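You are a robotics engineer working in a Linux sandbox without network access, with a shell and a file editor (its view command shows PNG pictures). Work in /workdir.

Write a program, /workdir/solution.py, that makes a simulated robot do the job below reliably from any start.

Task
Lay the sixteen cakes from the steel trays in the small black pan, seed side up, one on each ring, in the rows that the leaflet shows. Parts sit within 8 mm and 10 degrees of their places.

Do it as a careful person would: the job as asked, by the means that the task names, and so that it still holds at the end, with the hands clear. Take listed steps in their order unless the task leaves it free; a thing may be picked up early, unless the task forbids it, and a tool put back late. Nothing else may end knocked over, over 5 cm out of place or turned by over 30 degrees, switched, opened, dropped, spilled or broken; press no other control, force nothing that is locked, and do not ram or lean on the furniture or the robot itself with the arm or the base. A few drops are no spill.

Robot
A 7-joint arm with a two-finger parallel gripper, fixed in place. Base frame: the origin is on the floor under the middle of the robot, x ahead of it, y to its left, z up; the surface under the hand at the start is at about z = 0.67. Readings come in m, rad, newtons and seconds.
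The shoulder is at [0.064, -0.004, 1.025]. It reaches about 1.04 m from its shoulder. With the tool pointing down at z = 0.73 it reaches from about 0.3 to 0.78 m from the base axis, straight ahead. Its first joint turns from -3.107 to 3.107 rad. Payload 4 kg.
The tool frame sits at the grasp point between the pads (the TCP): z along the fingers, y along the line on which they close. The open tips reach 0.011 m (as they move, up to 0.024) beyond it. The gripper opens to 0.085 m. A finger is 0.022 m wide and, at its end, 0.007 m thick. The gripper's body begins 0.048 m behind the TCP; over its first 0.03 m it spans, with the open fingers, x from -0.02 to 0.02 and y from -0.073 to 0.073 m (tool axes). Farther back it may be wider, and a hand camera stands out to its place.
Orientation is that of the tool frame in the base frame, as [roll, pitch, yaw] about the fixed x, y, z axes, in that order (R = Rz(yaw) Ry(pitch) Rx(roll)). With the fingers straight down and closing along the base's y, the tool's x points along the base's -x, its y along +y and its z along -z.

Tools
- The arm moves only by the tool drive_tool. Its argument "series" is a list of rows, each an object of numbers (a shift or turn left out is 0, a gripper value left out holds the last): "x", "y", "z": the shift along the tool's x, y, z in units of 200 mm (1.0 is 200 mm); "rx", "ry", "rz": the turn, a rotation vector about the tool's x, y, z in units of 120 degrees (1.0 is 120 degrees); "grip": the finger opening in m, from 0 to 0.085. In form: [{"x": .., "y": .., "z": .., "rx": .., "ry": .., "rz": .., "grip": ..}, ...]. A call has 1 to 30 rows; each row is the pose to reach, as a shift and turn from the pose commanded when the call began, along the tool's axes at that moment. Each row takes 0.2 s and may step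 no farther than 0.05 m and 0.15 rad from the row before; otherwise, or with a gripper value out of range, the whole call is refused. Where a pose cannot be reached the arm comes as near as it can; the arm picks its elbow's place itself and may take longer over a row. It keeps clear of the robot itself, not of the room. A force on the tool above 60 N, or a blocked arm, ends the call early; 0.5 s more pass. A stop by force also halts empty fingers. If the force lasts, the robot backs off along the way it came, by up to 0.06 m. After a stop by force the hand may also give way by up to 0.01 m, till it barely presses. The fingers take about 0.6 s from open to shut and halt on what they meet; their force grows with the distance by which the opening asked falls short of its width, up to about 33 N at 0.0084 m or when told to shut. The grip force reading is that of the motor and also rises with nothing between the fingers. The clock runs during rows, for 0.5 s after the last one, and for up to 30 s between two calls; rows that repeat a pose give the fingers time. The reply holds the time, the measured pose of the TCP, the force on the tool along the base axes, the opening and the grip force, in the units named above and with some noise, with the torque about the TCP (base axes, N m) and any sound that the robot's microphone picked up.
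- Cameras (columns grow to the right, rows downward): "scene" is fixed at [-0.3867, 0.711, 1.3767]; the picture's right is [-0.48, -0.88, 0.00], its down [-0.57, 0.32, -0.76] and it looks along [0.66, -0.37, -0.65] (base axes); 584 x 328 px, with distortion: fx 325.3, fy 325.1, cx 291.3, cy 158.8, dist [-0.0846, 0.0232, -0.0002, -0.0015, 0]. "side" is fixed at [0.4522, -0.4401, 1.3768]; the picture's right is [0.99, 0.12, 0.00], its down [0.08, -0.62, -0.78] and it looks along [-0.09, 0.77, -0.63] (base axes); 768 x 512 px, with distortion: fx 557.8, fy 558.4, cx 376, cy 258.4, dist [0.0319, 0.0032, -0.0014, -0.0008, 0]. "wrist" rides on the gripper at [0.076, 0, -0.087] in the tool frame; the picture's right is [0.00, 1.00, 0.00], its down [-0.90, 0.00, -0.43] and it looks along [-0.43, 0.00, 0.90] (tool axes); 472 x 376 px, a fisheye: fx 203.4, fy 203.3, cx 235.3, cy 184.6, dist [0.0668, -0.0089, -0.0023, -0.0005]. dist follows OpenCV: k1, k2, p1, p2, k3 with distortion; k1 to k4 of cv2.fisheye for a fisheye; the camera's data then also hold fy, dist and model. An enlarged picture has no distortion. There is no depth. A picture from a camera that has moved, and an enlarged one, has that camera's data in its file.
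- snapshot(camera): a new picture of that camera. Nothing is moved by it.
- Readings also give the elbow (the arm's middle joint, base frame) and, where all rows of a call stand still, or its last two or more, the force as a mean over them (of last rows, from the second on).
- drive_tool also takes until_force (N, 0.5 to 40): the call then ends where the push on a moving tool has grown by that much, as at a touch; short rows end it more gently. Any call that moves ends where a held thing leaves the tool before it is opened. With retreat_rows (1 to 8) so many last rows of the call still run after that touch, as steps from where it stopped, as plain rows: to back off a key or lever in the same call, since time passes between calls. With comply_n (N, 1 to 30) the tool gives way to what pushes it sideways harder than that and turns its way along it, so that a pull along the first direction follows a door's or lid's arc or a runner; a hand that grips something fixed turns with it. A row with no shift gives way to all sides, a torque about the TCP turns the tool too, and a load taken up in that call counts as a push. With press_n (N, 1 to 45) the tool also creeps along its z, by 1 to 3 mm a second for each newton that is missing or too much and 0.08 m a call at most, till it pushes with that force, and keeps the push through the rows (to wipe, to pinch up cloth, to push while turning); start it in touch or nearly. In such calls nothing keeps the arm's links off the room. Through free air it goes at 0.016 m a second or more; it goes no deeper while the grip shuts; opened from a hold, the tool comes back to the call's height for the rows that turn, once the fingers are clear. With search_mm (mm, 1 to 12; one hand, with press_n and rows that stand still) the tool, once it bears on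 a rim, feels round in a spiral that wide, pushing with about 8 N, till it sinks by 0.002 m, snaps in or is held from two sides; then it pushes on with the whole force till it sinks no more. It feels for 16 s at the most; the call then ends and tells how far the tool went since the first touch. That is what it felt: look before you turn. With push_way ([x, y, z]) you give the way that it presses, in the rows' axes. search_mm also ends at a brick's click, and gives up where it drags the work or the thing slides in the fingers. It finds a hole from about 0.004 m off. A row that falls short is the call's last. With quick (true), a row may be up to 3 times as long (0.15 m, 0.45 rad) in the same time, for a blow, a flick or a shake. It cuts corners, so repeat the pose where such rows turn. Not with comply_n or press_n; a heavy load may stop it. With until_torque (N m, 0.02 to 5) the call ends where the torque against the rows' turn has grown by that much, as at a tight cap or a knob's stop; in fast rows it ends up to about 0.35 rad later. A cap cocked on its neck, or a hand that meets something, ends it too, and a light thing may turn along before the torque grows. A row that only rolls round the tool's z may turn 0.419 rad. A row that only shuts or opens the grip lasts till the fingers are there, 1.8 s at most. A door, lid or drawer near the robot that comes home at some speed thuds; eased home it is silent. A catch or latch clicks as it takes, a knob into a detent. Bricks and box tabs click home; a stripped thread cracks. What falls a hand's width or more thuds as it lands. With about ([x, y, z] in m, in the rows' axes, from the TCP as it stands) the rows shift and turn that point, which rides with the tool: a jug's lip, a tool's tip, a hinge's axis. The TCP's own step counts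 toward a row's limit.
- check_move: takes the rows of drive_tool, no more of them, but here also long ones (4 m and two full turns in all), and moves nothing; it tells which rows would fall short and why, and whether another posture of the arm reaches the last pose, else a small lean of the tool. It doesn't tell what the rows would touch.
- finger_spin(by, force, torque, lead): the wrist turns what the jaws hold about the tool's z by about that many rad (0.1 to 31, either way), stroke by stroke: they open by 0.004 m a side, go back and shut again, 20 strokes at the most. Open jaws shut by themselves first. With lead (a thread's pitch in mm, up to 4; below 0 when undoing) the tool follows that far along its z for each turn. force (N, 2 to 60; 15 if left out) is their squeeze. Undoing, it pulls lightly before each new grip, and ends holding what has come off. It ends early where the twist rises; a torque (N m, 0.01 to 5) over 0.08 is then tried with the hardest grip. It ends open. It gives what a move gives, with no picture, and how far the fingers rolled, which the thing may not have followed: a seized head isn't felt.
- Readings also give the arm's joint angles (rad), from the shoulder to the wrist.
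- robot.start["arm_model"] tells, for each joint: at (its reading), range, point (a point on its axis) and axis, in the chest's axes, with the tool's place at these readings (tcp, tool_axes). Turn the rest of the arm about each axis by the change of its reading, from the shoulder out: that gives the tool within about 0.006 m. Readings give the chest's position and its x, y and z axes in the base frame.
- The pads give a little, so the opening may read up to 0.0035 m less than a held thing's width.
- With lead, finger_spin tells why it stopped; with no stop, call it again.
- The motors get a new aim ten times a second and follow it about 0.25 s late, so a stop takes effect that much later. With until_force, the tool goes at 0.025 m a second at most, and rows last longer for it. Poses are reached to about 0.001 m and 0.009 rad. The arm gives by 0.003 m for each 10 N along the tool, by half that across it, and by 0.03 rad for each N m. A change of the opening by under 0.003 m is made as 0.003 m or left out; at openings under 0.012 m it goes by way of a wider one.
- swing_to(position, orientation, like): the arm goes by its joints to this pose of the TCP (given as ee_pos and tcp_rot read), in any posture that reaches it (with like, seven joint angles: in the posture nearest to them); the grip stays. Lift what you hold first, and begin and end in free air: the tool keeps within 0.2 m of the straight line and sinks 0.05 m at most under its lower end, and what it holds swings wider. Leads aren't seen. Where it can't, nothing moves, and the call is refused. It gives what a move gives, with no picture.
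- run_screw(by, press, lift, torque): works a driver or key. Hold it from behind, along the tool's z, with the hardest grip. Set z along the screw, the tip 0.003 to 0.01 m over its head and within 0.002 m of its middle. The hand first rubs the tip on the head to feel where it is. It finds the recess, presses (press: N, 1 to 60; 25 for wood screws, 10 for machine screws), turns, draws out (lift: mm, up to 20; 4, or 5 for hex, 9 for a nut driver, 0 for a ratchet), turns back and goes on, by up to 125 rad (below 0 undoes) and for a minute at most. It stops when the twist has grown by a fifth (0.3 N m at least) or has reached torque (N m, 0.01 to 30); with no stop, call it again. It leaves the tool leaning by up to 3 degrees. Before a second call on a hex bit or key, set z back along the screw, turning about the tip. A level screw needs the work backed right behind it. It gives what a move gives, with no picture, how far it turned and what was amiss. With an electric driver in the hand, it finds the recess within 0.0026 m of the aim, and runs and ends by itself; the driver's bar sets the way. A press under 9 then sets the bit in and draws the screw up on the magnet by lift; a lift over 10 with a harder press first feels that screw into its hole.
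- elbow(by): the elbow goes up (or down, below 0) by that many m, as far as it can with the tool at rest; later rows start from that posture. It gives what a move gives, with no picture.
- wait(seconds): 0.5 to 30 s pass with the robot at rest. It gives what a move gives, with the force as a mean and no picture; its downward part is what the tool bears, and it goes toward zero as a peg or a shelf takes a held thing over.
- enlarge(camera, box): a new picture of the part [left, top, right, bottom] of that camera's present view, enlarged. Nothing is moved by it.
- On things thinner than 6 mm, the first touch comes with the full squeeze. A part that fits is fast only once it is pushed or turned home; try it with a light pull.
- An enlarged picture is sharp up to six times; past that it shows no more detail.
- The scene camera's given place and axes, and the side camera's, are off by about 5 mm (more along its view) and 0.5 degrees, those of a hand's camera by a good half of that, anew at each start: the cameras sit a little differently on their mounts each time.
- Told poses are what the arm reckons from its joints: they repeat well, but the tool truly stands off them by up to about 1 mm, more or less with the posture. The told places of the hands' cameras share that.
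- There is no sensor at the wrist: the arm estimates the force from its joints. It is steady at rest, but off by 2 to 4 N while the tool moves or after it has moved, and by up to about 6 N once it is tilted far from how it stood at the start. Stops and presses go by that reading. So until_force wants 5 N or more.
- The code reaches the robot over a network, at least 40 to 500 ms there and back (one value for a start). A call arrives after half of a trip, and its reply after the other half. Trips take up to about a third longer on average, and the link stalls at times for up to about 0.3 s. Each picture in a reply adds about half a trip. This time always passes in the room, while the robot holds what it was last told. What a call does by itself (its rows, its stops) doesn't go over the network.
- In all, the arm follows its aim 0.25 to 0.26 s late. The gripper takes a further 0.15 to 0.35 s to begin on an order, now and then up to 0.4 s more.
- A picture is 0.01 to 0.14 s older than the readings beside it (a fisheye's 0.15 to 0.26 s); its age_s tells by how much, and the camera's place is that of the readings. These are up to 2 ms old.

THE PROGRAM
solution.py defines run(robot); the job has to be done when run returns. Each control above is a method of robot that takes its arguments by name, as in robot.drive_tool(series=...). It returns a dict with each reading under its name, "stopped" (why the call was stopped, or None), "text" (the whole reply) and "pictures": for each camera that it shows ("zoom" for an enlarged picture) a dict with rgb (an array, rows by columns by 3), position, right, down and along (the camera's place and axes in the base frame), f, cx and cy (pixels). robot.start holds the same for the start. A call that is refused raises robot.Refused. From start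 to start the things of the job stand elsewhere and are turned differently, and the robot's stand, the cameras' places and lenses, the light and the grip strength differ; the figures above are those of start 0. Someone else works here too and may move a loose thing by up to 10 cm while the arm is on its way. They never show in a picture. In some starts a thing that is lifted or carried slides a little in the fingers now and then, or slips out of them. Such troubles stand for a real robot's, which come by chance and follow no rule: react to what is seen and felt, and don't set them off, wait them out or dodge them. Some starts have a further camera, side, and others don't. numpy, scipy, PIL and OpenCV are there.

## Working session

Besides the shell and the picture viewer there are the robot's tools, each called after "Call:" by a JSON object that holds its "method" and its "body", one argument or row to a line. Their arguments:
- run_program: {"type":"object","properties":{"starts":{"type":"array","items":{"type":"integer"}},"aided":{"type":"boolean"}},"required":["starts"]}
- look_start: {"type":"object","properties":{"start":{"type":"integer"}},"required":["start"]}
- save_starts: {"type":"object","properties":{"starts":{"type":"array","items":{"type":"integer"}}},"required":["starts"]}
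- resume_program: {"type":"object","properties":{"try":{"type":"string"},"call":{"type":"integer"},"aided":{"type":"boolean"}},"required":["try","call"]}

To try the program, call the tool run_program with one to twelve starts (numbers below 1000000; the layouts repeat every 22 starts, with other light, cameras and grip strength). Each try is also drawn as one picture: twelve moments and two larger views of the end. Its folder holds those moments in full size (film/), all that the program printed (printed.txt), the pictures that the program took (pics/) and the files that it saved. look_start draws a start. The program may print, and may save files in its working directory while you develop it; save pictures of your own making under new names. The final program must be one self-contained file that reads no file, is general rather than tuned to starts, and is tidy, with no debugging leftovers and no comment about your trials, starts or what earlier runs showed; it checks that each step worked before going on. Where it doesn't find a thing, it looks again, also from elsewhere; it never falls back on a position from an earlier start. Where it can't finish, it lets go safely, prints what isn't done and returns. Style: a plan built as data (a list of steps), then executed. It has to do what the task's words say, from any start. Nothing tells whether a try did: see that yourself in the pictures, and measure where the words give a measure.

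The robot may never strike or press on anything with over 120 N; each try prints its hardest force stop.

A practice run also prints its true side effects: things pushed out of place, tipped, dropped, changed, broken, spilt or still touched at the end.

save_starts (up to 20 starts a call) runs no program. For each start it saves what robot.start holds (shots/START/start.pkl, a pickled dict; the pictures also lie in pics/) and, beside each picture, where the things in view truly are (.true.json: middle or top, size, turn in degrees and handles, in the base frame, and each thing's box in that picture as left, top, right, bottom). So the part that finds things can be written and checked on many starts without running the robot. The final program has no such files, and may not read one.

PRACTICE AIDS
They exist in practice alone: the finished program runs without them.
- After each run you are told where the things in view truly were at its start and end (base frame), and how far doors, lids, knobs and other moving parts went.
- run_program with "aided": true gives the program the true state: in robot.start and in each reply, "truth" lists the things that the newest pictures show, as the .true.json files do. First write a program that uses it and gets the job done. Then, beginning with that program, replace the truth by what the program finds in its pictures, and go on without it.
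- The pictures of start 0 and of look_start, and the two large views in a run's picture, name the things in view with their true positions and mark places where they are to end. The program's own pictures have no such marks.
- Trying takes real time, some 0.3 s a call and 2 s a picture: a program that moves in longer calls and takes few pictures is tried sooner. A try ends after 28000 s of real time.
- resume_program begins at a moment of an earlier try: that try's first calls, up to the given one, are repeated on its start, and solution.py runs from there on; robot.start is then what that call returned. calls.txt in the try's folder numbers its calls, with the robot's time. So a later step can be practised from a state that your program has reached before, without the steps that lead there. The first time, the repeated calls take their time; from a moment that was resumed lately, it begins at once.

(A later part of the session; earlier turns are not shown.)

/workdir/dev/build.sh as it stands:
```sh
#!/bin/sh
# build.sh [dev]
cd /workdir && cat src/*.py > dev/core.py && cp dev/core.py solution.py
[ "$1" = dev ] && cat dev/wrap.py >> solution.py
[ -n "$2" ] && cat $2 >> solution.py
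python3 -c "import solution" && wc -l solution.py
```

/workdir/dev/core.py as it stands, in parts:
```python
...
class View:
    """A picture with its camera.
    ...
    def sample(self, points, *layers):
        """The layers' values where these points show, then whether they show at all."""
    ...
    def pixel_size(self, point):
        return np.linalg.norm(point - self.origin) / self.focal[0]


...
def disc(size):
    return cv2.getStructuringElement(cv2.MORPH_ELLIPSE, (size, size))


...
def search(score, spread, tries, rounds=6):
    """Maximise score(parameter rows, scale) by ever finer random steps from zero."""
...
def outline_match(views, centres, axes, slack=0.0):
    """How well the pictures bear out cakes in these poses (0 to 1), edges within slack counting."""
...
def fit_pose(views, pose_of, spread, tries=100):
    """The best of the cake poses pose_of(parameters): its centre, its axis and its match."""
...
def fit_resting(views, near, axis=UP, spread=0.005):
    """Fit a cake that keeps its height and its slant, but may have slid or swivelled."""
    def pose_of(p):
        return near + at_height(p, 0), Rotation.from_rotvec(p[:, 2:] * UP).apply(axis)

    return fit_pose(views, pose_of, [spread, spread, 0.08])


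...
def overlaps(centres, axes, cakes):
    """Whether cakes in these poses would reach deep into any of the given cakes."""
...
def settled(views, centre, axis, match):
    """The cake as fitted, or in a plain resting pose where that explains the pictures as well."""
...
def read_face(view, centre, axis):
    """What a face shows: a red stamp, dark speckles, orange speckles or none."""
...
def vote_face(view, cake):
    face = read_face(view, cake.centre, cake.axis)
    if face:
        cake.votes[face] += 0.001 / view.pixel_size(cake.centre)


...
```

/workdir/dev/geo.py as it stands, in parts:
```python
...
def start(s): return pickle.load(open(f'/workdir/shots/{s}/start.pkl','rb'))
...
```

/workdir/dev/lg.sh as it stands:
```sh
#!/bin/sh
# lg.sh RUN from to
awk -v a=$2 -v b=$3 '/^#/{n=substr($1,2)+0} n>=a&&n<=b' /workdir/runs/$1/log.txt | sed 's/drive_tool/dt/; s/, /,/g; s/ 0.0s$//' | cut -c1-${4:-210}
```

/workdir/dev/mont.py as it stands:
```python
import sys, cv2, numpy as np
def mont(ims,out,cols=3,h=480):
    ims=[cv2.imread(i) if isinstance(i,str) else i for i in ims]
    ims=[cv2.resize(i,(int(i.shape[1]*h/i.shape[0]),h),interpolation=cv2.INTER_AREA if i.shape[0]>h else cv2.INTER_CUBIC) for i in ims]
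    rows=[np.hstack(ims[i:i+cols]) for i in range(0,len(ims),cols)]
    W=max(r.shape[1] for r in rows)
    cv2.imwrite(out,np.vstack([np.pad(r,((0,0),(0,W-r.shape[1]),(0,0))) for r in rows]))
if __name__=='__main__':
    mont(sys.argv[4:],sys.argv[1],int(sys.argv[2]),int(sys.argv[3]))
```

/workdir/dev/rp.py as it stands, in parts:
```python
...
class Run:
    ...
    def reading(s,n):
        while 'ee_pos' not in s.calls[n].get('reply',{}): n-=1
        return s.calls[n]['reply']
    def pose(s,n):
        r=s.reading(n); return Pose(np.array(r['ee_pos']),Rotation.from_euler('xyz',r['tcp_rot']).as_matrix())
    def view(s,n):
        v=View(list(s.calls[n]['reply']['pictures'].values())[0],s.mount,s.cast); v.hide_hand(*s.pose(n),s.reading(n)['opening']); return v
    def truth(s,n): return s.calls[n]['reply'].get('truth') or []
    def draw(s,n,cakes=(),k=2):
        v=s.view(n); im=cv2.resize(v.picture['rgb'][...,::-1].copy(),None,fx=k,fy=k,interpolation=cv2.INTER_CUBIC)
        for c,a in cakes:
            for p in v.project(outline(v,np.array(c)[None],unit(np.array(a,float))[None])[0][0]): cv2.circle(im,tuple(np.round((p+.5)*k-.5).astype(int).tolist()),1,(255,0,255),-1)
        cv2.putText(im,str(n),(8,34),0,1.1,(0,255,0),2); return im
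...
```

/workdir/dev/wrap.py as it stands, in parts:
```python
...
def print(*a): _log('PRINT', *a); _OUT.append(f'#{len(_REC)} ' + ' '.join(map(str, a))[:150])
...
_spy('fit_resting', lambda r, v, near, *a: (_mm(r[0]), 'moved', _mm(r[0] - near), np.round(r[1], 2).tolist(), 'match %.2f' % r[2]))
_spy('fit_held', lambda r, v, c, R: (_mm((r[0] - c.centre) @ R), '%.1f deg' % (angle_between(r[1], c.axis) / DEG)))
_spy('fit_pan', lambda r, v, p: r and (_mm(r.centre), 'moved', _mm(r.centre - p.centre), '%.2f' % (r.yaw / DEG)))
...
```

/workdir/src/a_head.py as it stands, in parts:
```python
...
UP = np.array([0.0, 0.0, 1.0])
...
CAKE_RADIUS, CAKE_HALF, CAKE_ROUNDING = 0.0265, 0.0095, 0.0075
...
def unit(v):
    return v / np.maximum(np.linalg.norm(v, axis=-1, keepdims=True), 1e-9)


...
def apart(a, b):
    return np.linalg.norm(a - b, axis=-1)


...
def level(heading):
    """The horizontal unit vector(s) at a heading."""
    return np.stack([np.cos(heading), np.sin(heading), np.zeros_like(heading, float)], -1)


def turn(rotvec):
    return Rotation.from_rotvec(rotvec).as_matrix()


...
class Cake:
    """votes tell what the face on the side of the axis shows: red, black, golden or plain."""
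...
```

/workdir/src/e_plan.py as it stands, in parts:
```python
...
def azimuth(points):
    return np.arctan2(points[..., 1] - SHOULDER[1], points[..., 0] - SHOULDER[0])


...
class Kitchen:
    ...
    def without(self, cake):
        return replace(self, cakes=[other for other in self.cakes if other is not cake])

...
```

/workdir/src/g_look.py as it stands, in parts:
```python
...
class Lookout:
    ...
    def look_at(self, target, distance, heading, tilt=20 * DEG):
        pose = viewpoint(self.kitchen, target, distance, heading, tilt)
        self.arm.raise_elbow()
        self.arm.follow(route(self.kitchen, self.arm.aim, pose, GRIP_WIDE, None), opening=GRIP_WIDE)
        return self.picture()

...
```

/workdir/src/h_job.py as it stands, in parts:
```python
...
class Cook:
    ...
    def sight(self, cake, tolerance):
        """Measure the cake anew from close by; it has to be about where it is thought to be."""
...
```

```bash
cd /workdir && dev/lg.sh 008_start3 104 114;  dev/lg.sh 008_start3 534 541; python3 dev/rp.py 008_start3 111 380 384 543 745 741; python3 - <<'E'
import sys; sys.path.insert(0,'dev')
from rp import *
r=Run('008_start3')
for n,p in ((115,(386,562)),(111,(386,562)),(117,(168,692)),(124,(168,692)),(126,(168,692)),(128,(168,692)),(129,(168,692)),(380,(631,305)),(384,(631,305)),(543,(92,667)),(745,(591,235))):
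    T=r.truth(n)
    if T: t=min(T,key=lambda t:apart(np.array(t['centre'][:2])*1e3,np.array(p))); print(n,t['name'],t['centre'],t['tilt'],(t['centre']-r.pose(n).position)@r.pose(n).rotation*1e3)
print(r.calls[120]['reply']['text'])
E
```

```text
#104 enlarge
    cakes_near [([-130.6,940.8,701.9],[-0.75,0.58,0.3])] 1.0s
    face_marks None
    face_marks None
    face_marks None
    make_plan (20,[('set_down_flat',None,None),('set_down_flat',None,None),('set_down_flat',None,None),('set_down_flat',None,None),('lay_on_ring','red',1),('lay_on_ring','golden',9),('lay_on_ring','golden',13),
    plan_move None
    plan_move None
PRINT set_down_flat is put off: there is no room for the fingers
    plan_move None
    plan_move None
PRINT set_down_flat is put off: there is no room for the fingers
    plan_move None
    plan_move None
PRINT set_down_flat is put off: there is no room for the fingers
    plan_move None
    plan_move None
PRINT set_down_flat is put off: there is no room for the fingers
    plan_move [('0.0',[119.5,641.0,683.0],'tilt 0','rel 1',0.066),('0.1',[383.7,555.4,683.0],'tilt 0','rel 15',0.066)] 0.3s
#105 dt 10 t 201.6 [0.1199,0.641,0.7866] F [-0.3,-0.2,0.6] o 0.0664 gf 0.1 q [1.3,1.09,-0.46,0.99,0.44,1.14,-0.23]  
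#106 snapshot
    fit_resting ([118.3,640.5,683.0],'moved',[-1.2,-0.5,0.0],[0.0,0.0,1.0],'match 0.39')
    face_marks ([0.309,0.0658,0.0291],'px 0.99')
#107 dt 10 t 207.0 [0.1184,0.6402,0.6964] F [-1.6,0.3,-0.2] o 0.066 gf 0.0 q [1.31,1.22,-0.42,1.01,0.47,1.0,-0.24]  
#108 dt 2 t 208.6 [0.1183,0.6402,0.6974] F [-2.2,0.0,1.4] o 0.0468 gf 4.3 q [1.31,1.22,-0.42,1.01,0.47,1.0,-0.23]  
#109 dt 8 t 211.1 [0.1182,0.6404,0.789] F [0.2,-0.5,-0.2] o 0.0468 gf 4.6 q [1.29,1.09,-0.47,0.98,0.45,1.16,-0.22]  
#110 dt 11 t 214.2 [0.3831,0.5541,0.7895] F [-1.5,-1.5,-1.2] o 0.0468 gf 4.3 q [0.86,1.08,-0.46,1.0,0.44,1.15,0.03]  
#111 snapshot
    fit_held ([-7.5,0.0,11.5],'22.1 deg')
    fit_pan ([344.0,455.1],'moved',[0.3,-0.5],'45.21')
#112 dt 10 t 219.3 [0.3855,0.5617,0.7101] F [-0.1,-0.3,-0.6] o 0.0468 gf 4.4 q [0.88,1.21,-0.42,0.98,0.46,1.03,0.02]  
#113 dt 2 t 221.0 [0.3854,0.5617,0.7103] F [0.0,-0.3,-0.1] o 0.0664 gf 0.0 q [0.88,1.21,-0.42,0.98,0.46,1.03,0.02]  
#114 dt 7 t 223.3 [0.3856,0.5623,0.7865] F [-0.4,-1.1,0.3] o 0.0664 gf 0.0 q [0.88,1.1,-0.44,0.96,0.43,1.16,0.04]  
#534 dt 6 t 1146.2 [0.0965,0.6409,0.7679] F [-0.4,-0.1,1.0] o 0.066 gf 0.1 q [1.88,1.2,0.2,0.93,0.49,1.22,1.13]  
#535 snapshot
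    fit_resting ([110.9,640.7,700.0],'moved',[-7.2,-0.5,0.0],[-1.0,-0.06,0.0],'match 0.66')
    face_marks ([0.0,0.0083,0.0057],'px 0.75')
    plan_move [('0.7',[110.9,640.7,700.0],'tilt -38','rel -82',0.066),('0.7',[90.3,669.8,683.0],'tilt 52','rel 78',0.066)] 0.4s
#536 dt 28 t 1153.8 [0.1255,0.6422,0.7682] F [-0.1,0.8,-1.2] o 0.066 gf 0.0 q [1.26,1.34,0.26,0.6,-0.83,1.6,-0.95]  
#537 snapshot
    fit_resting ([111.0,640.6,700.0],'moved',[0.1,-0.1,0.0],[1.0,-0.06,0.0],'match 0.55')
    face_marks ([0.0,0.0918,0.0161],'px 0.75')
#538 dt 8 t 1157.9 [0.1251,0.6397,0.7085] F [1.0,-0.9,0.2] o 0.066 gf 0.1 q [1.27,1.36,0.27,0.77,-0.89,1.41,-0.9]  
#539 dt 2 t 1159.7 [0.1254,0.6398,0.7095] F [1.0,-0.4,1.2] o 0.0468 gf 4.4 q [1.27,1.36,0.27,0.77,-0.89,1.41,-0.9]  
#540 dt 6 t 1161.8 [0.1251,0.6391,0.7571] F [-0.6,0.9,-2.1] o 0.0468 gf 3.4 q [1.27,1.27,0.26,0.8,-0.87,1.45,-0.93]  
#541 dt 30 t 1168.8 [0.1029,0.6639,0.7511] F [0.4,-1.2,-1.4] o 0.0468 gf 4.3 q [0.92,1.16,-0.6,1.36,-0.22,0.5,1.5]  
115 red stamped cake [0.385, 0.563, 0.683] 0 [  0.316  -1.131 103.497]
111 red stamped cake [0.383, 0.555, 0.775] 1 [ 0.844 -0.35  14.499]
117 golden sesame cake [0.166, 0.693, 0.683] 0 [  0.02   -2.449 101.992]
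124 golden sesame cake [0.168, 0.692, 0.683] 0 [-226.072 -240.379  221.85 ]
126 golden sesame cake [0.168, 0.692, 0.683] 0 [  44.452 -292.755  249.795]
128 golden sesame cake [0.168, 0.692, 0.683] 0 [ 35.23   37.211 256.93 ]
129 golden sesame cake [0.168, 0.692, 0.683] 0 [ 35.23   37.211 256.93 ]
380 golden sesame cake [0.631, 0.305, 0.746] 90 [-5.786  0.563 17.565]
384 golden sesame cake [0.638, 0.308, 0.7] 90 [29.436  8.173 62.87 ]
543 black sesame cake [0.09, 0.67, 0.73] 2 [-5.243  0.167 17.302]
745 golden sesame cake [0.591, 0.236, 0.7] 90 [34.023  4.4   59.84 ]
clock: 236.5
ee_pos: [0.1686, 0.6916, 0.7891]
tcp_rot: [-3.14, 0.002, 1.491]
ft_force: [-1.9, -0.7, -1.1]
moment: [-0.07, -0.39, 0.02]
opening: 0.048
grasp_force: 0.1
joint angles: [1.307, 1.251, -0.454, 0.576, 0.436, 1.368, -0.063]
elbow: [0.1701, 0.3832, 1.1589]
joints allow a turn about the tool's z of: [3.142, -3.142]
chest position: [-0.0, -0.0002, 1.0246]
chest axes: [[1.0, 0.0, 0.0], [0.0, 1.0, 0.0], [0.0, 0.0, 1.0]]
stopped in row 8: the held thing left the tool; the commanded pose is now the measured one
```

View /workdir/v/a.png

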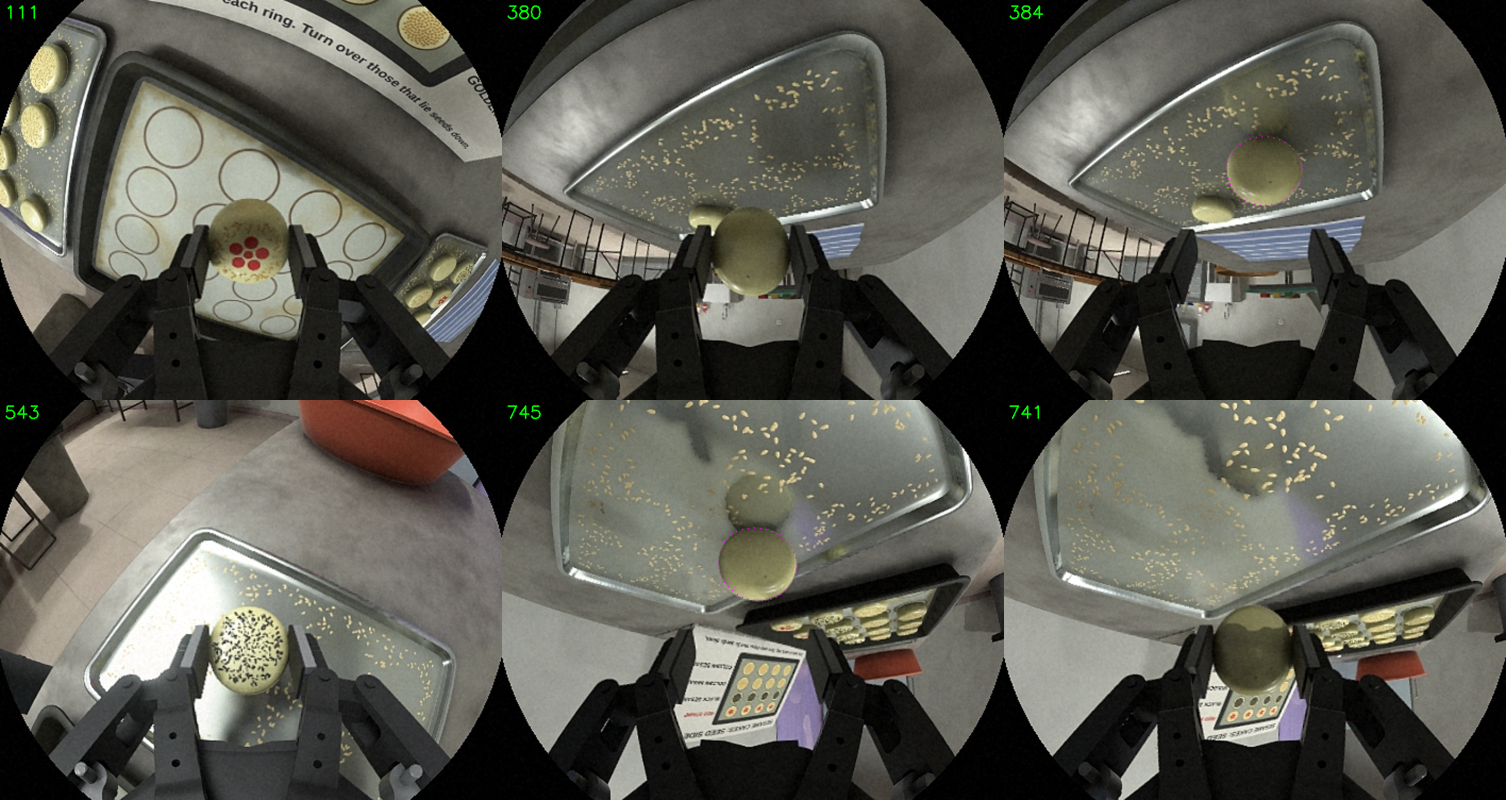

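```bash
cd /workdir && cat > dev/t1.py <<'E'
from rp import *
r=Run('008_start3')
ns=[int(n) for n in re.findall(r'#(\d+) snapshot\n    fit_held',r.log)]
for n in ns[::2]:
    v=r.view(n); P=r.pose(n); t=min(r.truth(n),key=lambda t:apart(np.array(t['centre']),P.position)); c=np.array(t['centre']); R=P.rotation
    ax=UP if t['tilt']<30 or t['tilt']>150 else unit(np.cross(R[:,1],UP))
    c=c-R[:,1]*((c-P.position)@R[:,1]); A=v.axes; out=[]
    for s in (0.86,0.88,0.9,0.92,0.94):
        v.axes=A*(s,1,1)
        def pose_of(p): return c+p[:,:2]@R[:,[0,2]].T, Rotation.from_rotvec(p[:,2:]*R[:,1]).apply(ax)
        cc,aa,m=fit_pose([v],pose_of,[0.004,0.004,1e-6],tries=200); out.append('%5.1f %5.1f %.2f/%.2f'%(*(((cc-c)@R)[[0,2]]*1e3),m,outline_match([v],c[None],ax[None],0.002)[0]))
    print(n,t['tilt'],r.reading(n)['opening'],' | '.join(out))
for s in (0,11,19,3,43,49,58,76):
    S=pickle.load(open(f'/workdir/runs/007_start{s}/shots.pkl','rb')); cast=View(S[1]['pic']).cast; v1=View(S[1]['pic']); rc=np.median(v1.red[v1.light>np.median(v1.light)])
    x=S[8]; v=View(x['pic'],cast=cast); C=np.array([t['centre'] for t in x['truth']])
    pts=C[:,None]+0.021*level(np.arange(12)*np.pi/6)+0.005*UP; y,rd,seen=v.sample(pts,v.yellow,v.red)
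    b=cv2.erode((v.red>0.5).astype(np.uint8),disc(11))>0
    print(s,round(rc,2),'cake y',np.percentile(y[seen],[5,50,95]),'red',np.percentile(rd[seen],[5,50,99]),'basin',b.any() and (np.percentile(v.yellow[b],[5,50,95]),np.percentile(v.red[b],[5,50,95])))
E
cd dev && python3 t1.py
```

```text
111 1 0.0468  -0.1  -1.0 0.68/0.77 |  -0.8  -0.1 0.67/0.77 |  -1.4   0.7 0.65/0.76 |  -2.0   1.6 0.63/0.73 |  -1.4   0.5 0.60/0.69
232 0 0.0464  -0.2  -1.1 0.66/0.73 |  -0.6  -0.7 0.65/0.72 |  -1.0  -0.1 0.64/0.72 |  -0.8  -0.5 0.63/0.71 |  -1.2   0.2 0.61/0.69
256 0 0.0464   0.8  -2.8 0.72/0.72 |  -0.1  -1.6 0.71/0.73 |  -0.6  -0.9 0.70/0.73 |  -1.1  -0.3 0.69/0.73 |  -1.8   0.5 0.67/0.72
278 0 0.0468   0.1  -1.5 0.61/0.70 |  -0.3  -1.1 0.60/0.68 |  -0.9  -0.0 0.59/0.66 |  -0.6  -0.5 0.58/0.64 |  -0.5  -0.5 0.57/0.62
300 0 0.0464   1.2  -1.5 0.74/0.79 |   0.9  -1.0 0.73/0.79 |   0.4  -0.5 0.73/0.79 |  -0.1   0.2 0.73/0.78 |  -0.7   0.8 0.71/0.78
322 1 0.0464  -0.3  -1.0 0.64/0.73 |  -0.7  -0.5 0.62/0.73 |  -1.2   0.0 0.61/0.71 |  -1.3   0.1 0.61/0.68 |  -1.6   0.4 0.60/0.65
344 0 0.0468   0.8  -0.8 0.73/0.79 |   0.4  -0.2 0.73/0.79 |   0.0   0.3 0.72/0.79 |  -0.6   1.0 0.72/0.79 |  -1.0   1.4 0.71/0.78
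368 0 0.0464  -1.0  -0.1 0.59/0.66 |  -1.9   1.1 0.58/0.65 |  -2.5   2.2 0.56/0.65 |  -3.0   3.0 0.54/0.63 |  -2.3   1.8 0.52/0.61
484 179 0.0468   0.6  -0.6 0.72/0.80 |  -0.1   0.5 0.72/0.80 |  -0.8   1.5 0.72/0.79 |  -1.4   2.2 0.70/0.78 |  -2.3   3.3 0.69/0.77
508 1 0.0464   0.2  -1.3 0.52/0.61 |  -0.3  -1.0 0.51/0.61 |  -0.3  -0.8 0.50/0.61 |  -0.7  -0.4 0.49/0.59 |  -1.4   0.1 0.50/0.59
531 90 0.0464  -1.6  -0.4 0.74/0.65 |  -1.8  -0.0 0.76/0.64 |  -2.0   0.5 0.77/0.62 |  -2.7   1.3 0.77/0.61 |  -3.1   1.8 0.75/0.59
624 0 0.0468   0.6  -1.3 0.53/0.56 |  -2.8   5.9 0.55/0.54 |  -6.3  13.6 0.57/0.53 |  -7.1  14.3 0.58/0.52 |  -0.9   0.1 0.47/0.50
649 0 0.0464  -0.4  -0.5 0.72/0.79 |  -1.0   0.3 0.71/0.78 |  -1.2   0.6 0.70/0.78 |  -1.7   1.1 0.70/0.76 |  -2.4   2.2 0.69/0.74
741 90 0.0468   0.8  -0.3 0.68/0.68 |   0.3   0.1 0.67/0.67 |  -0.6   1.4 0.66/0.67 |  -0.5   1.2 0.65/0.67 |  -4.8   9.3 0.63/0.65
919 0 0.0468   1.2  -1.9 0.77/0.81 |   0.7  -1.1 0.77/0.81 |  -0.0  -0.3 0.76/0.80 |  -0.5   0.3 0.76/0.80 |  -1.2   1.0 0.75/0.80
0 0.01 cake y [0.06  0.19  0.318] red [-0.001  0.017  0.091] basin (array([0.467, 0.564, 0.645]), array([0.624, 0.683, 1.022]))
11 0.02 cake y [0.064 0.217 0.29 ] red [0.014 0.031 0.14 ] basin (array([0.542, 0.617, 0.669]), array([0.698, 0.732, 0.798]))
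19 0.05 cake y [0.02  0.22  0.334] red [0.001 0.063 0.161] basin (array([0.452, 0.536, 0.719]), array([0.634, 0.735, 1.111]))
3 0.01 cake y [0.081 0.225 0.35 ] red [0.002 0.029 0.104] basin (array([0.467, 0.549, 0.746]), array([0.621, 0.706, 1.097]))
43 0.03 cake y [0.082 0.241 0.33 ] red [0.019 0.05  0.118] basin (array([0.467, 0.562, 0.76 ]), array([0.642, 0.746, 1.127]))
49 0.07 cake y [0.128 0.244 0.344] red [0.057 0.081 0.187] basin (array([0.454, 0.561, 0.758]), array([0.674, 0.789, 1.15 ]))
58 0.03 cake y [-0.112  0.164  0.325] red [-0.001  0.028  0.127] basin (array([0.457, 0.569, 0.71 ]), array([0.618, 0.713, 1.11 ]))
76 0.1 cake y [0.004 0.214 0.336] red [0.07  0.107 0.183] basin (array([0.435, 0.552, 0.761]), array([0.679, 0.793, 1.183]))
```

```bash
cd /workdir && cat > dev/ed.py <<'E'
def sub(f,*pairs):
    p=f'/workdir/src/{f}.py'; s=open(p).read()
    for a,b in zip(pairs[::2],pairs[1::2]):
        if isinstance(a,tuple):
            i=s.index(a[0]); j=s.index(a[1],i) if a[1] else len(s); s=s[:i]+b+s[j:]
        else:
            assert s.count(a)==1,(f,s.count(a),a); s=s.replace(a,b)
    open(p,'w').write(s)
E
cd dev && python3 - <<'E'
from ed import sub
sub('a_head','from collections import Counter, namedtuple','from collections import namedtuple',
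('    """votes tell','    @property\n    def flat'),'''    """face is what the side toward the axis shows: red, black, golden, plain, or None if unseen."""
    centre: np.ndarray
    axis: np.ndarray
    face: str = None

''')
sub('b_view','        self.yellow -= self.cast\n','        self.yellow = (self.yellow - self.cast) * np.clip((0.5 - self.red) / 0.2, 0, 1)  # not orange\n')
sub('c_cake',('def fit_pose','def fit_resting'),'''def fit_pose(views, pose_of, spread, tries=100, reluctance=0.0):
    """The best of the cake poses pose_of(parameters): its centre, its axis and its match."""
    def score(trials, scale):
        slack = min(0.004, 0.6 * spread[0] * scale)
        return (outline_match(views, *pose_of(trials), slack)
                - reluctance * np.linalg.norm(trials / spread, axis=1))

    best, match = search(score, np.array(spread), tries)
    centres, axes = pose_of(best[None])
    return centres[0], axes[0], match


''','[spread, spread, 0.08])','[spread, spread, 0.08], tries=200)',
('def fit_held','def blobs'),'''def fit_held(view, cake, rotation, opening):
    """Fit a cake that may have slid or pivoted between the fingers, which squeeze it narrower."""
    def pose_of(p):
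        return (cake.centre + p[:, :2] @ rotation[:, [0, 2]].T,
                Rotation.from_rotvec(p[:, 2:] * rotation[:, 1]).apply(cake.axis))

    squeezed = copy.copy(view)
    squeezed.axes = view.axes * (opening / (2 * CAKE_RADIUS), 1, 1)
    return Cake(*fit_pose([squeezed], pose_of, [0.004, 0.004, 0.15], 400, reluctance=0.04)[:2])


''',
"np.minimum(view.yellow, 0.3), (0, 0),\n                                  0.004 / view.pixel_size(place))","np.minimum(np.maximum(view.yellow, view.red - 0.2), 0.3), (0, 0),\n                                  0.004 / view.pixel_size(place))",
('    free = ~overlaps(centres, axes, known)','def overlaps'),'''    found = []
    while True:
        free = ~overlaps(centres, axes, known + found)
        centres, axes = centres[free], axes[free]
        rest = [view.without(known + found) for view in views]
        match = np.concatenate([outline_match(rest, centres[k:k + 4000], axes[k:k + 4000], 0.003)
                                for k in range(0, len(centres), 4000)] + [[]])
        fits = [fit_free(rest, centres[k], axes[k]) for k in np.argsort(-match)[:6] if match[k] > 0.25]
        fits = [fit_free(views, centre, axis, 0.3) for centre, axis, best in fits if best > 0.35]
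        if not fits:
            return found
        centre, axis, best = max(fits, key=lambda fit: fit[2])
        cake = settled(views, centre, axis, best)
        if best < 0.33 or overlaps(cake.centre[None], cake.axis[None], known + found)[0]:
            return found
        found.append(cake)
        centres, axes = centres[match > 0.15], axes[match > 0.15]


''',
'def fit_free(views, near, axis):','def fit_free(views, near, axis, freedom=1.0):',
'[0.004, 0.004, 0.004, 0.2, 0.2], tries=300)','freedom * np.array([0.004, 0.004, 0.004, 0.2, 0.2]), 300)',
'if pixel > 0.0011 or','if pixel > 0.0009 or','tint > 0.0055','tint > 0.011',
('\n\ndef vote_face',None),'''

def read_best_face(views, cake):
    """What the cake's face shows in the view that has it most squarely and sharply."""
    def sharpness(view):
        return unit(view.origin - cake.centre) @ cake.axis / view.pixel_size(cake.centre)

    faces = (read_face(view, cake.centre, cake.axis)
             for view in sorted(views, key=sharpness, reverse=True))
    return next(filter(None, faces), None)

''')
sub('e_plan',('    paces = (share','        positions[:, 2] +='),'''    early, late = 1 - (1 - share) ** 3, share ** 3
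    best = (-0.15, None)
    for inward, (unleaning, leaning), swivelling in product(
            (0, 0.05, -0.05, 0.11, 0.18, -0.12),
            ((share, share), (early, late), (early, early), (late, late)), (share, early, late)):
        positions = start.position + share * (end.position - start.position)
        positions -= inward * np.sin(np.pi * share) * level(azimuth(positions))
        headings = azimuth(positions)[:, None] + swivel_0 + swivelling * (swivel_1 - swivel_0)
        leans = (1 - unleaning) * lean_0 + leaning * lean_1
        rotations = turn(headings * UP) @ turn(leans) * (1, -1, -1)
''')
sub('g_look','''            cake = Cake(centre, UP)
            vote_face(sharpest, cake)
            fits.append((match, cake))
''','''            fits.append((match, Cake(centre, UP, read_face(sharpest, centre, UP))))
''','if len(found.cakes) != len','if len(found.cakes) < len',
('        for cake, old in product(found.cakes','        kitchen.cakes = found'),'''        for cake, old in product(found.cakes, kitchen.cakes):
            if (cake.face is None and apart(cake.centre, old.centre) < 0.02
                    and abs(cake.axis @ old.axis) > 0.9):
                cake.axis, cake.face = cake.axis * np.sign(cake.axis @ old.axis), old.face
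''','look_at(place, 0.25,','look_at(place, 0.31,','''            for view in views:
                vote_face(view, cake)
''','''            cake.face = read_best_face(views, cake)
''','        self.wide = None\n','        self.wide = None        # the last view that wasn\'t enlarged\n')
sub('h_job','''            if cake.face == "plain":
                cake.axis, cake.votes = -cake.axis, Counter()''','''            if cake.face == "plain":
                cake.axis, cake.face = -cake.axis, None''','cake.axis, cake.votes = -cake.axis, Counter()','cake.axis, cake.face = -cake.axis, None',
'fit_resting([view], cake.centre, cake.axis)','fit_resting([view], cake.centre, cake.axis, 0.6 * tolerance)',
('        face = cake.face\n','        return view'),'',
'        held.centre, held.axis = fit_held(view, held, rotation)','        held = fit_held(view, held, rotation, self.arm.reading["opening"])',
'self.sight(cake, 0.008)','self.sight(cake, 0.008 if cake.flat else 0.025)     # on its edge it may roll a little')
E
cd ..
dev/build.sh dev
```

```text
1458 solution.py
```

Call:
{"method": "run_program", "body": {
  "starts": [3,19,58],
  "aided": true
}}

```text
start 3: the program ran to its end; ended at 73 s after 34 calls; force stops 0; side effects: row cake is still touched; picture: runs/009_start3/film.png
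truly, at the start (base frame, m): red stamped cake middle [0.118, 0.641, 0.683], turned 1.0 degrees; red stamped cake middle [0.543, 0.163, 0.683], turned -144.0 degrees; red stamped cake middle [0.68, 0.238, 0.683], turned -65.0 degrees; red stamped cake middle [0.159, 0.795, 0.683], turned -10.0 degrees; black sesame cake middle [0.581, 0.22, 0.683], turned 171.0 degrees; black sesame cake middle [0.071, 0.594, 0.683], turned -35.0 degrees; black sesame cake middle [0.717, 0.294, 0.683], turned -122.0 degrees; black sesame cake middle [0.111, 0.746, 0.683], turned 156.0 degrees; golden sesame cake middle [0.015, 0.649, 0.683], turned -135.0 degrees; golden sesame cake middle [0.646, 0.181, 0.683], turned -132.0 degrees; golden sesame cake middle [0.213, 0.74, 0.683], turned 13.0 degrees; golden sesame cake middle [0.652, 0.336, 0.683], turned 26.0 degrees; golden sesame cake middle [0.608, 0.121, 0.683], turned -36.0 degrees; golden sesame cake middle [0.063, 0.699, 0.683], turned 98.0 degrees; golden sesame cake middle [0.616, 0.278, 0.683], turned -132.0 degrees; golden sesame cake middle [0.166, 0.693, 0.683], turned 45.0 degrees
truly, at the end (base frame, m): red stamped cake middle [0.384, 0.557, 0.73], turned -7.0 degrees; red stamped cake middle [0.543, 0.163, 0.683], turned -144.0 degrees; red stamped cake middle [0.68, 0.238, 0.683], turned -65.0 degrees; red stamped cake middle [0.159, 0.795, 0.683], turned -10.0 degrees; black sesame cake middle [0.581, 0.22, 0.683], turned 171.0 degrees; black sesame cake middle [0.071, 0.594, 0.683], turned -35.0 degrees; black sesame cake middle [0.717, 0.294, 0.683], turned -122.0 degrees; black sesame cake middle [0.111, 0.746, 0.683], turned 156.0 degrees; golden sesame cake middle [0.015, 0.649, 0.683], turned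 -135.0 degrees; golden sesame cake middle [0.646, 0.181, 0.683], turned -132.0 degrees; golden sesame cake middle [0.213, 0.74, 0.683], turned 13.0 degrees; golden sesame cake middle [0.652, 0.336, 0.683], turned 26.0 degrees; golden sesame cake middle [0.608, 0.121, 0.683], turned -36.0 degrees; golden sesame cake middle [0.063, 0.699, 0.683], turned 98.0 degrees; golden sesame cake middle [0.616, 0.278, 0.683], turned -132.0 degrees; golden sesame cake middle [0.166, 0.693, 0.683], turned 45.0 degrees
 + 1
                     ~~~~~~~~~~~~^^^^^^
  File "solution.py", line 1380, in execute
    getattr(self, step.action)(step)
    ~~~~~~~~~~~~~~~~~~~~~~~~~~^^^^^^
  File "solution.py", line 1254, in lay_on_ring
    self.carry(step.cake, ring_goals(others, step.ring), GRIPS, step.ring)
    ~~~~~~~~~~^^^^^^^^^^^^^^^^^^^^^^^^^^^^^^^^^^^^^^^^^^^^^^^^^^^^^^^^^^^^
  File "solution.py", line 1279, in carry
    self.put_down(cake, place, ring)
    ~~~~~~~~~~~~~^^^^^^^^^^^^^^^^^^^
  File "solution.py", line 1341, in put_down
    held = fit_held(view, held, rotation, self.arm.reading["opening"])
  File "solution.py", line 1437, in g
    t = _time.process_time(); r = f(*a, **k); _log('   ', name, show(r, *a), '%.1fs' % (_time.process_time() - t)); return r
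                                                                ~~~~^^^^^^^
TypeError: <lambda>() takes 4 positional arguments but 5 were given
 | calls 34 cpu 4

start 19: the program ran to its end; ended at 2202 s after 1048 calls; force stops 0; side effects: none; picture: runs/009_start19/film.png
truly, at the start (base frame, m): red stamped cake middle [0.64, -0.038, 0.683], turned -89.0 degrees; red stamped cake middle [0.263, -0.506, 0.683], turned 109.0 degrees; red stamped cake middle [0.294, -0.659, 0.683], turned -172.0 degrees; red stamped cake middle [0.793, -0.079, 0.683], turned -100.0 degrees; black sesame cake middle [0.306, -0.56, 0.683], turned 64.0 degrees; black sesame cake middle [0.593, 0.008, 0.683], turned -125.0 degrees; black sesame cake middle [0.337, -0.711, 0.683], turned 131.0 degrees; black sesame cake middle [0.745, -0.031, 0.683], turned 66.0 degrees; golden sesame cake middle [0.648, 0.064, 0.683], turned 135.0 degrees; golden sesame cake middle [0.25, -0.61, 0.683], turned 121.0 degrees; golden sesame cake middle [0.739, -0.133, 0.683], turned -77.0 degrees; golden sesame cake middle [0.396, -0.661, 0.683], turned -81.0 degrees; golden sesame cake middle [0.203, -0.556, 0.683], turned -143.0 degrees; golden sesame cake middle [0.698, 0.016, 0.683], turned 8.0 degrees; golden sesame cake middle [0.352, -0.61, 0.683], turned 122.0 degrees; golden sesame cake middle [0.691, -0.087, 0.683], turned -45.0 degrees
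truly, at the end (base frame, m): red stamped cake middle [0.64, -0.038, 0.683], turned -89.0 degrees; red stamped cake middle [0.263, -0.506, 0.683], turned 109.0 degrees; red stamped cake middle [0.294, -0.659, 0.683], turned -172.0 degrees; red stamped cake middle [0.793, -0.079, 0.683], turned -100.0 degrees; black sesame cake middle [0.306, -0.56, 0.683], turned 64.0 degrees; black sesame cake middle [0.593, 0.008, 0.683], turned -125.0 degrees; black sesame cake middle [0.337, -0.711, 0.683], turned 131.0 degrees; black sesame cake middle [0.744, -0.031, 0.683], turned 66.0 degrees; golden sesame cake middle [0.645, 0.066, 0.683], turned 135.0 degrees; golden sesame cake middle [0.25, -0.61, 0.683], turned 121.0 degrees; golden sesame cake middle [0.739, -0.133, 0.683], turned -77.0 degrees; golden sesame cake middle [0.396, -0.661, 0.683], turned -81.0 degrees; golden sesame cake middle [0.203, -0.556, 0.683], turned -143.0 degrees; golden sesame cake middle [0.698, 0.016, 0.683], turned 8.0 degrees; golden sesame cake middle [0.352, -0.61, 0.683], turned 122.0 degrees; golden sesame cake middle [0.691, -0.087, 0.683], turned -45.0 degrees
#63 lay_on_ring failed: a cake has got into the way
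#90 set_down_flat failed: a cake isn't seen where it should be
#325 set_down_flat failed: there is no cake between the fingers
#507 set_down_flat is put off: there is no room for the fingers
#512 set_down_flat failed: there is no cake between the fingers
#684 set_down_flat is put off: there is no room for the fingers
#687 set_down_flat failed: a cake isn't seen where it should be
#872 set_down_flat failed: there is no cake between the fingers
#1046 set_down_flat failed: a cake isn't seen where it should be
#1048 Not done: 16 rings were last seen without their cake. | calls 1048 cpu 376

start 58: the program ran to its end; ended at 1887 s after 825 calls; force stops 0; side effects: row cake is still touched; picture: runs/009_start58/film.png
truly, at the start (base frame, m): red stamped cake middle [0.131, 0.594, 0.683], turned -1.0 degrees; red stamped cake middle [0.525, 0.072, 0.683], turned -145.0 degrees; red stamped cake middle [0.663, 0.144, 0.683], turned -66.0 degrees; red stamped cake middle [0.177, 0.745, 0.683], turned -12.0 degrees; black sesame cake middle [0.564, 0.128, 0.683], turned 170.0 degrees; black sesame cake middle [0.083, 0.548, 0.683], turned -37.0 degrees; black sesame cake middle [0.701, 0.199, 0.683], turned -123.0 degrees; black sesame cake middle [0.128, 0.698, 0.683], turned 154.0 degrees; golden sesame cake middle [0.029, 0.605, 0.683], turned -137.0 degrees; golden sesame cake middle [0.628, 0.088, 0.683], turned -133.0 degrees; golden sesame cake middle [0.229, 0.69, 0.683], turned 11.0 degrees; golden sesame cake middle [0.637, 0.243, 0.683], turned 25.0 degrees; golden sesame cake middle [0.59, 0.028, 0.683], turned -37.0 degrees; golden sesame cake middle [0.078, 0.653, 0.683], turned 96.0 degrees; golden sesame cake middle [0.6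, 0.186, 0.683], turned -132.0 degrees; golden sesame cake middle [0.181, 0.643, 0.683], turned 43.0 degrees
truly, at the end (base frame, m): red stamped cake middle [0.384, 0.485, 0.773], turned -1.0 degrees; red stamped cake middle [0.525, 0.072, 0.683], turned -145.0 degrees; red stamped cake middle [0.663, 0.144, 0.683], turned -66.0 degrees; red stamped cake middle [0.177, 0.745, 0.683], turned -12.0 degrees; black sesame cake middle [0.564, 0.128, 0.683], turned 170.0 degrees; black sesame cake middle [0.083, 0.548, 0.683], turned -37.0 degrees; black sesame cake middle [0.701, 0.199, 0.683], turned -123.0 degrees; black sesame cake middle [0.128, 0.698, 0.683], turned 154.0 degrees; golden sesame cake middle [0.029, 0.605, 0.683], turned -137.0 degrees; golden sesame cake middle [0.628, 0.088, 0.683], turned -133.0 degrees; golden sesame cake middle [0.229, 0.69, 0.683], turned 11.0 degrees; golden sesame cake middle [0.637, 0.243, 0.683], turned 25.0 degrees; golden sesame cake middle [0.59, 0.028, 0.683], turned -37.0 degrees; golden sesame cake middle [0.078, 0.653, 0.683], turned 96.0 degrees; golden sesame cake middle [0.6, 0.186, 0.683], turned -132.0 degrees; golden sesame cake middle [0.181, 0.643, 0.683], turned 43.0 degrees
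s put off: there is no room for the fingers
#623 set_down_flat failed: a cake isn't seen where it should be
#817 set_down_flat is put off: there is no room for the fingers
#817 set_down_flat is put off: there is no room for the fingers
#817 set_down_flat is put off: there is no room for the fingers
 + 1
                     ~~~~~~~~~~~~^^^^^^
  File "solution.py", line 1380, in execute
    getattr(self, step.action)(step)
    ~~~~~~~~~~~~~~~~~~~~~~~~~~^^^^^^
  File "solution.py", line 1254, in lay_on_ring
    self.carry(step.cake, ring_goals(others, step.ring), GRIPS, step.ring)
    ~~~~~~~~~~^^^^^^^^^^^^^^^^^^^^^^^^^^^^^^^^^^^^^^^^^^^^^^^^^^^^^^^^^^^^
  File "solution.py", line 1279, in carry
    self.put_down(cake, place, ring)
    ~~~~~~~~~~~~~^^^^^^^^^^^^^^^^^^^
  File "solution.py", line 1341, in put_down
    held = fit_held(view, held, rotation, self.arm.reading["opening"])
  File "solution.py", line 1437, in g
    t = _time.process_time(); r = f(*a, **k); _log('   ', name, show(r, *a), '%.1fs' % (_time.process_time() - t)); return r
                                                                ~~~~^^^^^^^
TypeError: <lambda>() takes 4 positional arguments but 5 were given
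 | calls 825 cpu 324
```

```bash
cd /workdir; sed -i "s/_spy('fit_held', lambda r, v, c, R: (_mm((r\[0\] - c.centre) @ R), '%.1f deg' % (angle_between(r\[1\], c.axis)/_spy('fit_held', lambda r, v, c, R, o: (_mm((r.centre - c.centre) @ R), '%.1f deg' % (angle_between(r.axis, c.axis)/" dev/wrap.py; dev/lg.sh 009_start19 14 63 150 | grep -v -e ' dt ' -e face_marks -e seek_pan -e elbow; echo; dev/lg.sh 009_start58 14 45 150 | grep -v -e ' dt ' -e face_marks -e seek_pan -e elbow
```

```text
#15 snapshot
    fit_mount ([1.6,1.9,-0.8],[-0.09,-0.06,-0.03]) 0.3s
#17 snapshot
    fit_pan ([455.7,-272.1],'moved',[-0.4,-0.8],'-45.15')
#18 enlarge
#20 snapshot
    seek_tray ([692.5,-34.5],'-45.2') 0.1s
#21 enlarge
#22 enlarge
#24 snapshot
    seek_tray ([297.1,-606.2],'-49.9') 0.2s
#25 enlarge
#26 enlarge
    fit_resting ([738.6,-133.5,683.0],'moved',[-1.1,2.6,0.0],[0.0,0.0,1.0],'match 0.77')
    fit_resting ([691.3,-87.2,683.0],'moved',[-4.4,5.0,0.0],[0.0,0.0,1.0],'match 0.75')
    fit_resting ([202.7,-556.0,683.0],'moved',[-1.0,4.1,0.0],[0.0,0.0,1.0],'match 0.72')
    fit_resting ([793.4,-80.0,683.0],'moved',[-0.3,0.2,0.0],[0.0,0.0,1.0],'match 0.74')
    fit_resting ([351.3,-609.9,683.0],'moved',[1.6,0.2,0.0],[0.0,0.0,1.0],'match 0.74')
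    fit_resting ([744.5,-31.9,683.0],'moved',[-1.2,4.2,0.0],[0.0,0.0,1.0],'match 0.78')
    fit_resting ([336.3,-711.0,683.0],'moved',[0.6,-0.9,0.0],[0.0,0.0,1.0],'match 0.77')
    fit_resting ([305.9,-559.7,683.0],'moved',[2.2,0.4,0.0],[0.0,0.0,1.0],'match 0.76')
    fit_resting ([262.9,-506.2,683.0],'moved',[-0.8,4.0,0.0],[0.0,0.0,1.0],'match 0.74')
    fit_resting ([293.7,-658.8,683.0],'moved',[-0.1,3.3,0.0],[0.0,0.0,1.0],'match 0.76')
    fit_resting ([250.0,-609.8,683.0],'moved',[0.3,2.3,0.0],[0.0,0.0,1.0],'match 0.78')
    fit_resting ([639.9,-38.4,683.0],'moved',[-1.8,1.7,0.0],[0.0,0.0,1.0],'match 0.74')
    fit_resting ([396.1,-661.7,683.0],'moved',[2.4,0.4,0.0],[0.0,0.0,1.0],'match 0.75')
    fit_resting ([489.2,-423.0,683.0],'moved',[-4.5,-6.9,0.0],[0.0,0.0,1.0],'match 0.22')
#28 snapshot
#29 enlarge
#32 snapshot
#33 enlarge
#36 snapshot
#37 enlarge
    cakes_near [] 1.1s
#40 snapshot
#41 enlarge
#44 snapshot
#45 enlarge
#47 snapshot
#48 enlarge
    fit_resting ([203.1,-555.8,683.0],'moved',[0.2,0.2,0.0],[0.0,0.0,1.0],'match 0.67') 0.1s
    cakes_near [([203.1,-555.8,683.0],[0.0,0.0,1.0])] 3.5s
#52 snapshot
#53 enlarge
#56 snapshot
#57 enlarge
#59 snapshot
#60 enlarge
    fit_resting ([262.7,-506.2,683.0],'moved',[0.1,0.0,0.0],[0.0,0.0,1.0],'match 0.72') 0.1s
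    cakes_near [([262.7,-506.2,683.0],[0.0,0.0,1.0])] 3.5s
    make_plan (13,[('lay_on_ring','red',1),('lay_on_ring','golden',9),('lay_on_ring','red',2),('lay_on_ring','golden',13),('lay_on_ring','black',6),('
    plan_move [('0.0',[639.9,-38.4,683.0],'tilt 0','rel -1',0.066),('0.1',[555.3,-312.7,683.0],'tilt 0','rel 17',0.066)] 0.2s
#63 snapshot
    fit_resting ([639.2,-38.0,683.0],'moved',[-0.7,0.4,0.0],[0.0,0.0,1.0],'match 0.49')
    fit_resting ([592.1,9.1,683.0],'moved',[-1.1,3.1,0.0],[0.0,0.0,1.0],'match 0.50')
PRINT lay_on_ring failed: a cake has got into the way

#15 snapshot
    fit_mount ([1.7,5.7,-3.2],[-0.23,-0.11,-0.1]) 0.3s
#18 snapshot
    fit_pan ([343.2,383.9],'moved',[-1.1,0.1],'44.56')
#21 snapshot
    seek_tray ([131.8,645.1],'42.0') 0.2s
#22 enlarge
#23 enlarge
#25 snapshot
    seek_tray ([610.5,134.5],'56.4') 0.2s
#26 enlarge
#27 enlarge
    fit_resting ([183.2,641.8,683.0],'moved',[-0.0,-2.1,0.0],[0.0,0.0,1.0],'match 0.76')
    fit_resting ([183.2,641.9,683.0],'moved',[-2.0,1.9,0.0],[0.0,0.0,1.0],'match 0.76')
    fit_resting ([183.2,641.8,683.0],'moved',[-0.0,-0.1,0.0],[0.0,0.0,1.0],'match 0.76')
    fit_resting ([183.2,641.9,683.0],'moved',[-4.0,-2.1,0.0],[0.0,0.0,1.0],'match 0.76')
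    fit_resting ([183.1,641.8,683.0],'moved',[-4.0,-0.1,0.0],[0.0,0.0,1.0],'match 0.76')
    fit_resting ([183.2,641.8,683.0],'moved',[-2.0,-4.1,0.0],[0.0,0.0,1.0],'match 0.76')
    fit_resting ([183.2,641.8,683.0],'moved',[-2.0,-2.1,0.0],[0.0,0.0,1.0],'match 0.76')
    fit_resting ([183.1,641.9,683.0],'moved',[-2.0,-0.1,0.0],[0.0,0.0,1.0],'match 0.76')
    fit_resting ([587.9,27.1,683.0],'moved',[-1.2,-0.9,0.0],[0.0,0.0,1.0],'match 0.73')
    fit_resting ([231.4,687.6,683.0],'moved',[-1.8,-0.3,0.0],[0.0,0.0,1.0],'match 0.78')
    fit_resting ([599.2,184.7,683.0],'moved',[0.1,-1.3,0.0],[0.0,0.0,1.0],'match 0.79')
    fit_resting ([661.9,142.6,683.0],'moved',[-1.3,-1.3,0.0],[0.0,0.0,1.0],'match 0.77')
    fit_resting ([626.7,86.9,683.0],'moved',[-2.4,-1.0,0.0],[0.0,0.0,1.0],'match 0.80')
    fit_resting ([129.7,697.3,683.0],'moved',[-1.5,-0.6,0.0],[0.0,0.0,1.0],'match 0.80')
    fit_resting ([179.8,743.9,683.0],'moved',[-1.4,-2.1,0.0],[0.0,0.0,1.0],'match 0.75')
    fit_resting ([79.7,652.3,683.0],'moved',[-3.5,-3.7,0.0],[0.0,0.0,1.0],'match 0.80')
    fit_resting ([700.3,197.7,683.0],'moved',[-0.9,-0.3,0.0],[0.0,0.0,1.0],'match 0.79')
    fit_resting ([636.7,241.7,683.0],'moved',[-2.5,-0.3,0.0],[0.0,0.0,1.0],'match 0.79')
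    fit_resting ([523.7,71.4,683.0],'moved',[-1.5,-0.6,0.0],[0.0,0.0,1.0],'match 0.73')
    fit_resting ([563.2,127.3,683.0],'moved',[-2.0,-0.6,0.0],[0.0,0.0,1.0],'match 0.80')
    fit_resting ([132.3,592.3,683.0],'moved',[-2.9,-1.7,0.0],[0.0,0.0,1.0],'match 0.71')
    fit_resting ([30.0,604.2,683.0],'moved',[-3.2,-1.7,0.0],[0.0,0.0,1.0],'match 0.72')
#30 snapshot
#31 enlarge
#34 snapshot
#35 enlarge
#37 snapshot
#38 enlarge
    fit_resting ([183.0,643.2,683.0],'moved',[0.3,-0.1,0.0],[0.0,0.0,1.0],'match 0.69') 0.1s
    cakes_near [([182.7,643.2,679.6],[-0.0,0.0,1.0]),([192.8,641.8,711.7],[0.52,-0.75,0.41])] 5.3s
    make_plan (16,[('set_down_flat','golden',None),('lay_on_ring','red',1),('lay_on_ring','golden',9),('lay_on_ring','golden',10),('lay_on_ring','blac
    plan_move [('1.0',[192.8,641.8,711.7],'tilt 30','rel 37',0.066),('0.1',[82.7,547.1,683.0],'tilt -35','rel -53',0.066)] 0.1s
#40 snapshot
    fit_resting ([183.7,641.4,711.7],'moved',[-9.1,-0.4,0.0],[0.48,-0.78,0.41],'match 0.22')
PRINT set_down_flat failed: a cake isn't seen where it should be
#44 snapshot
    read_rows ([569.6,496.3],'50.7',['red','black','golden','golden']) 0.3s
```

```bash
cd /workdir && cat > dev/t2.py <<'E'
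from rp import *
ims=[]
for name,ns in(('009_start19',(20,)),('009_start58',(21,23,31))):
    r=Run(name)
    for n in ns:
        v=r.view(n); print(r.cast); ims+=[r.draw(n),cv2.applyColorMap(np.clip((v.yellow+0.2)/0.7*255,0,255).astype(np.uint8),cv2.COLORMAP_JET)]
mont(ims,'/workdir/v/a.png',4,380)
E
cd dev; python3 t2.py
```

```text
0.17985987663269043
0.1442575454711914
0.1442575454711914
0.1442575454711914
```

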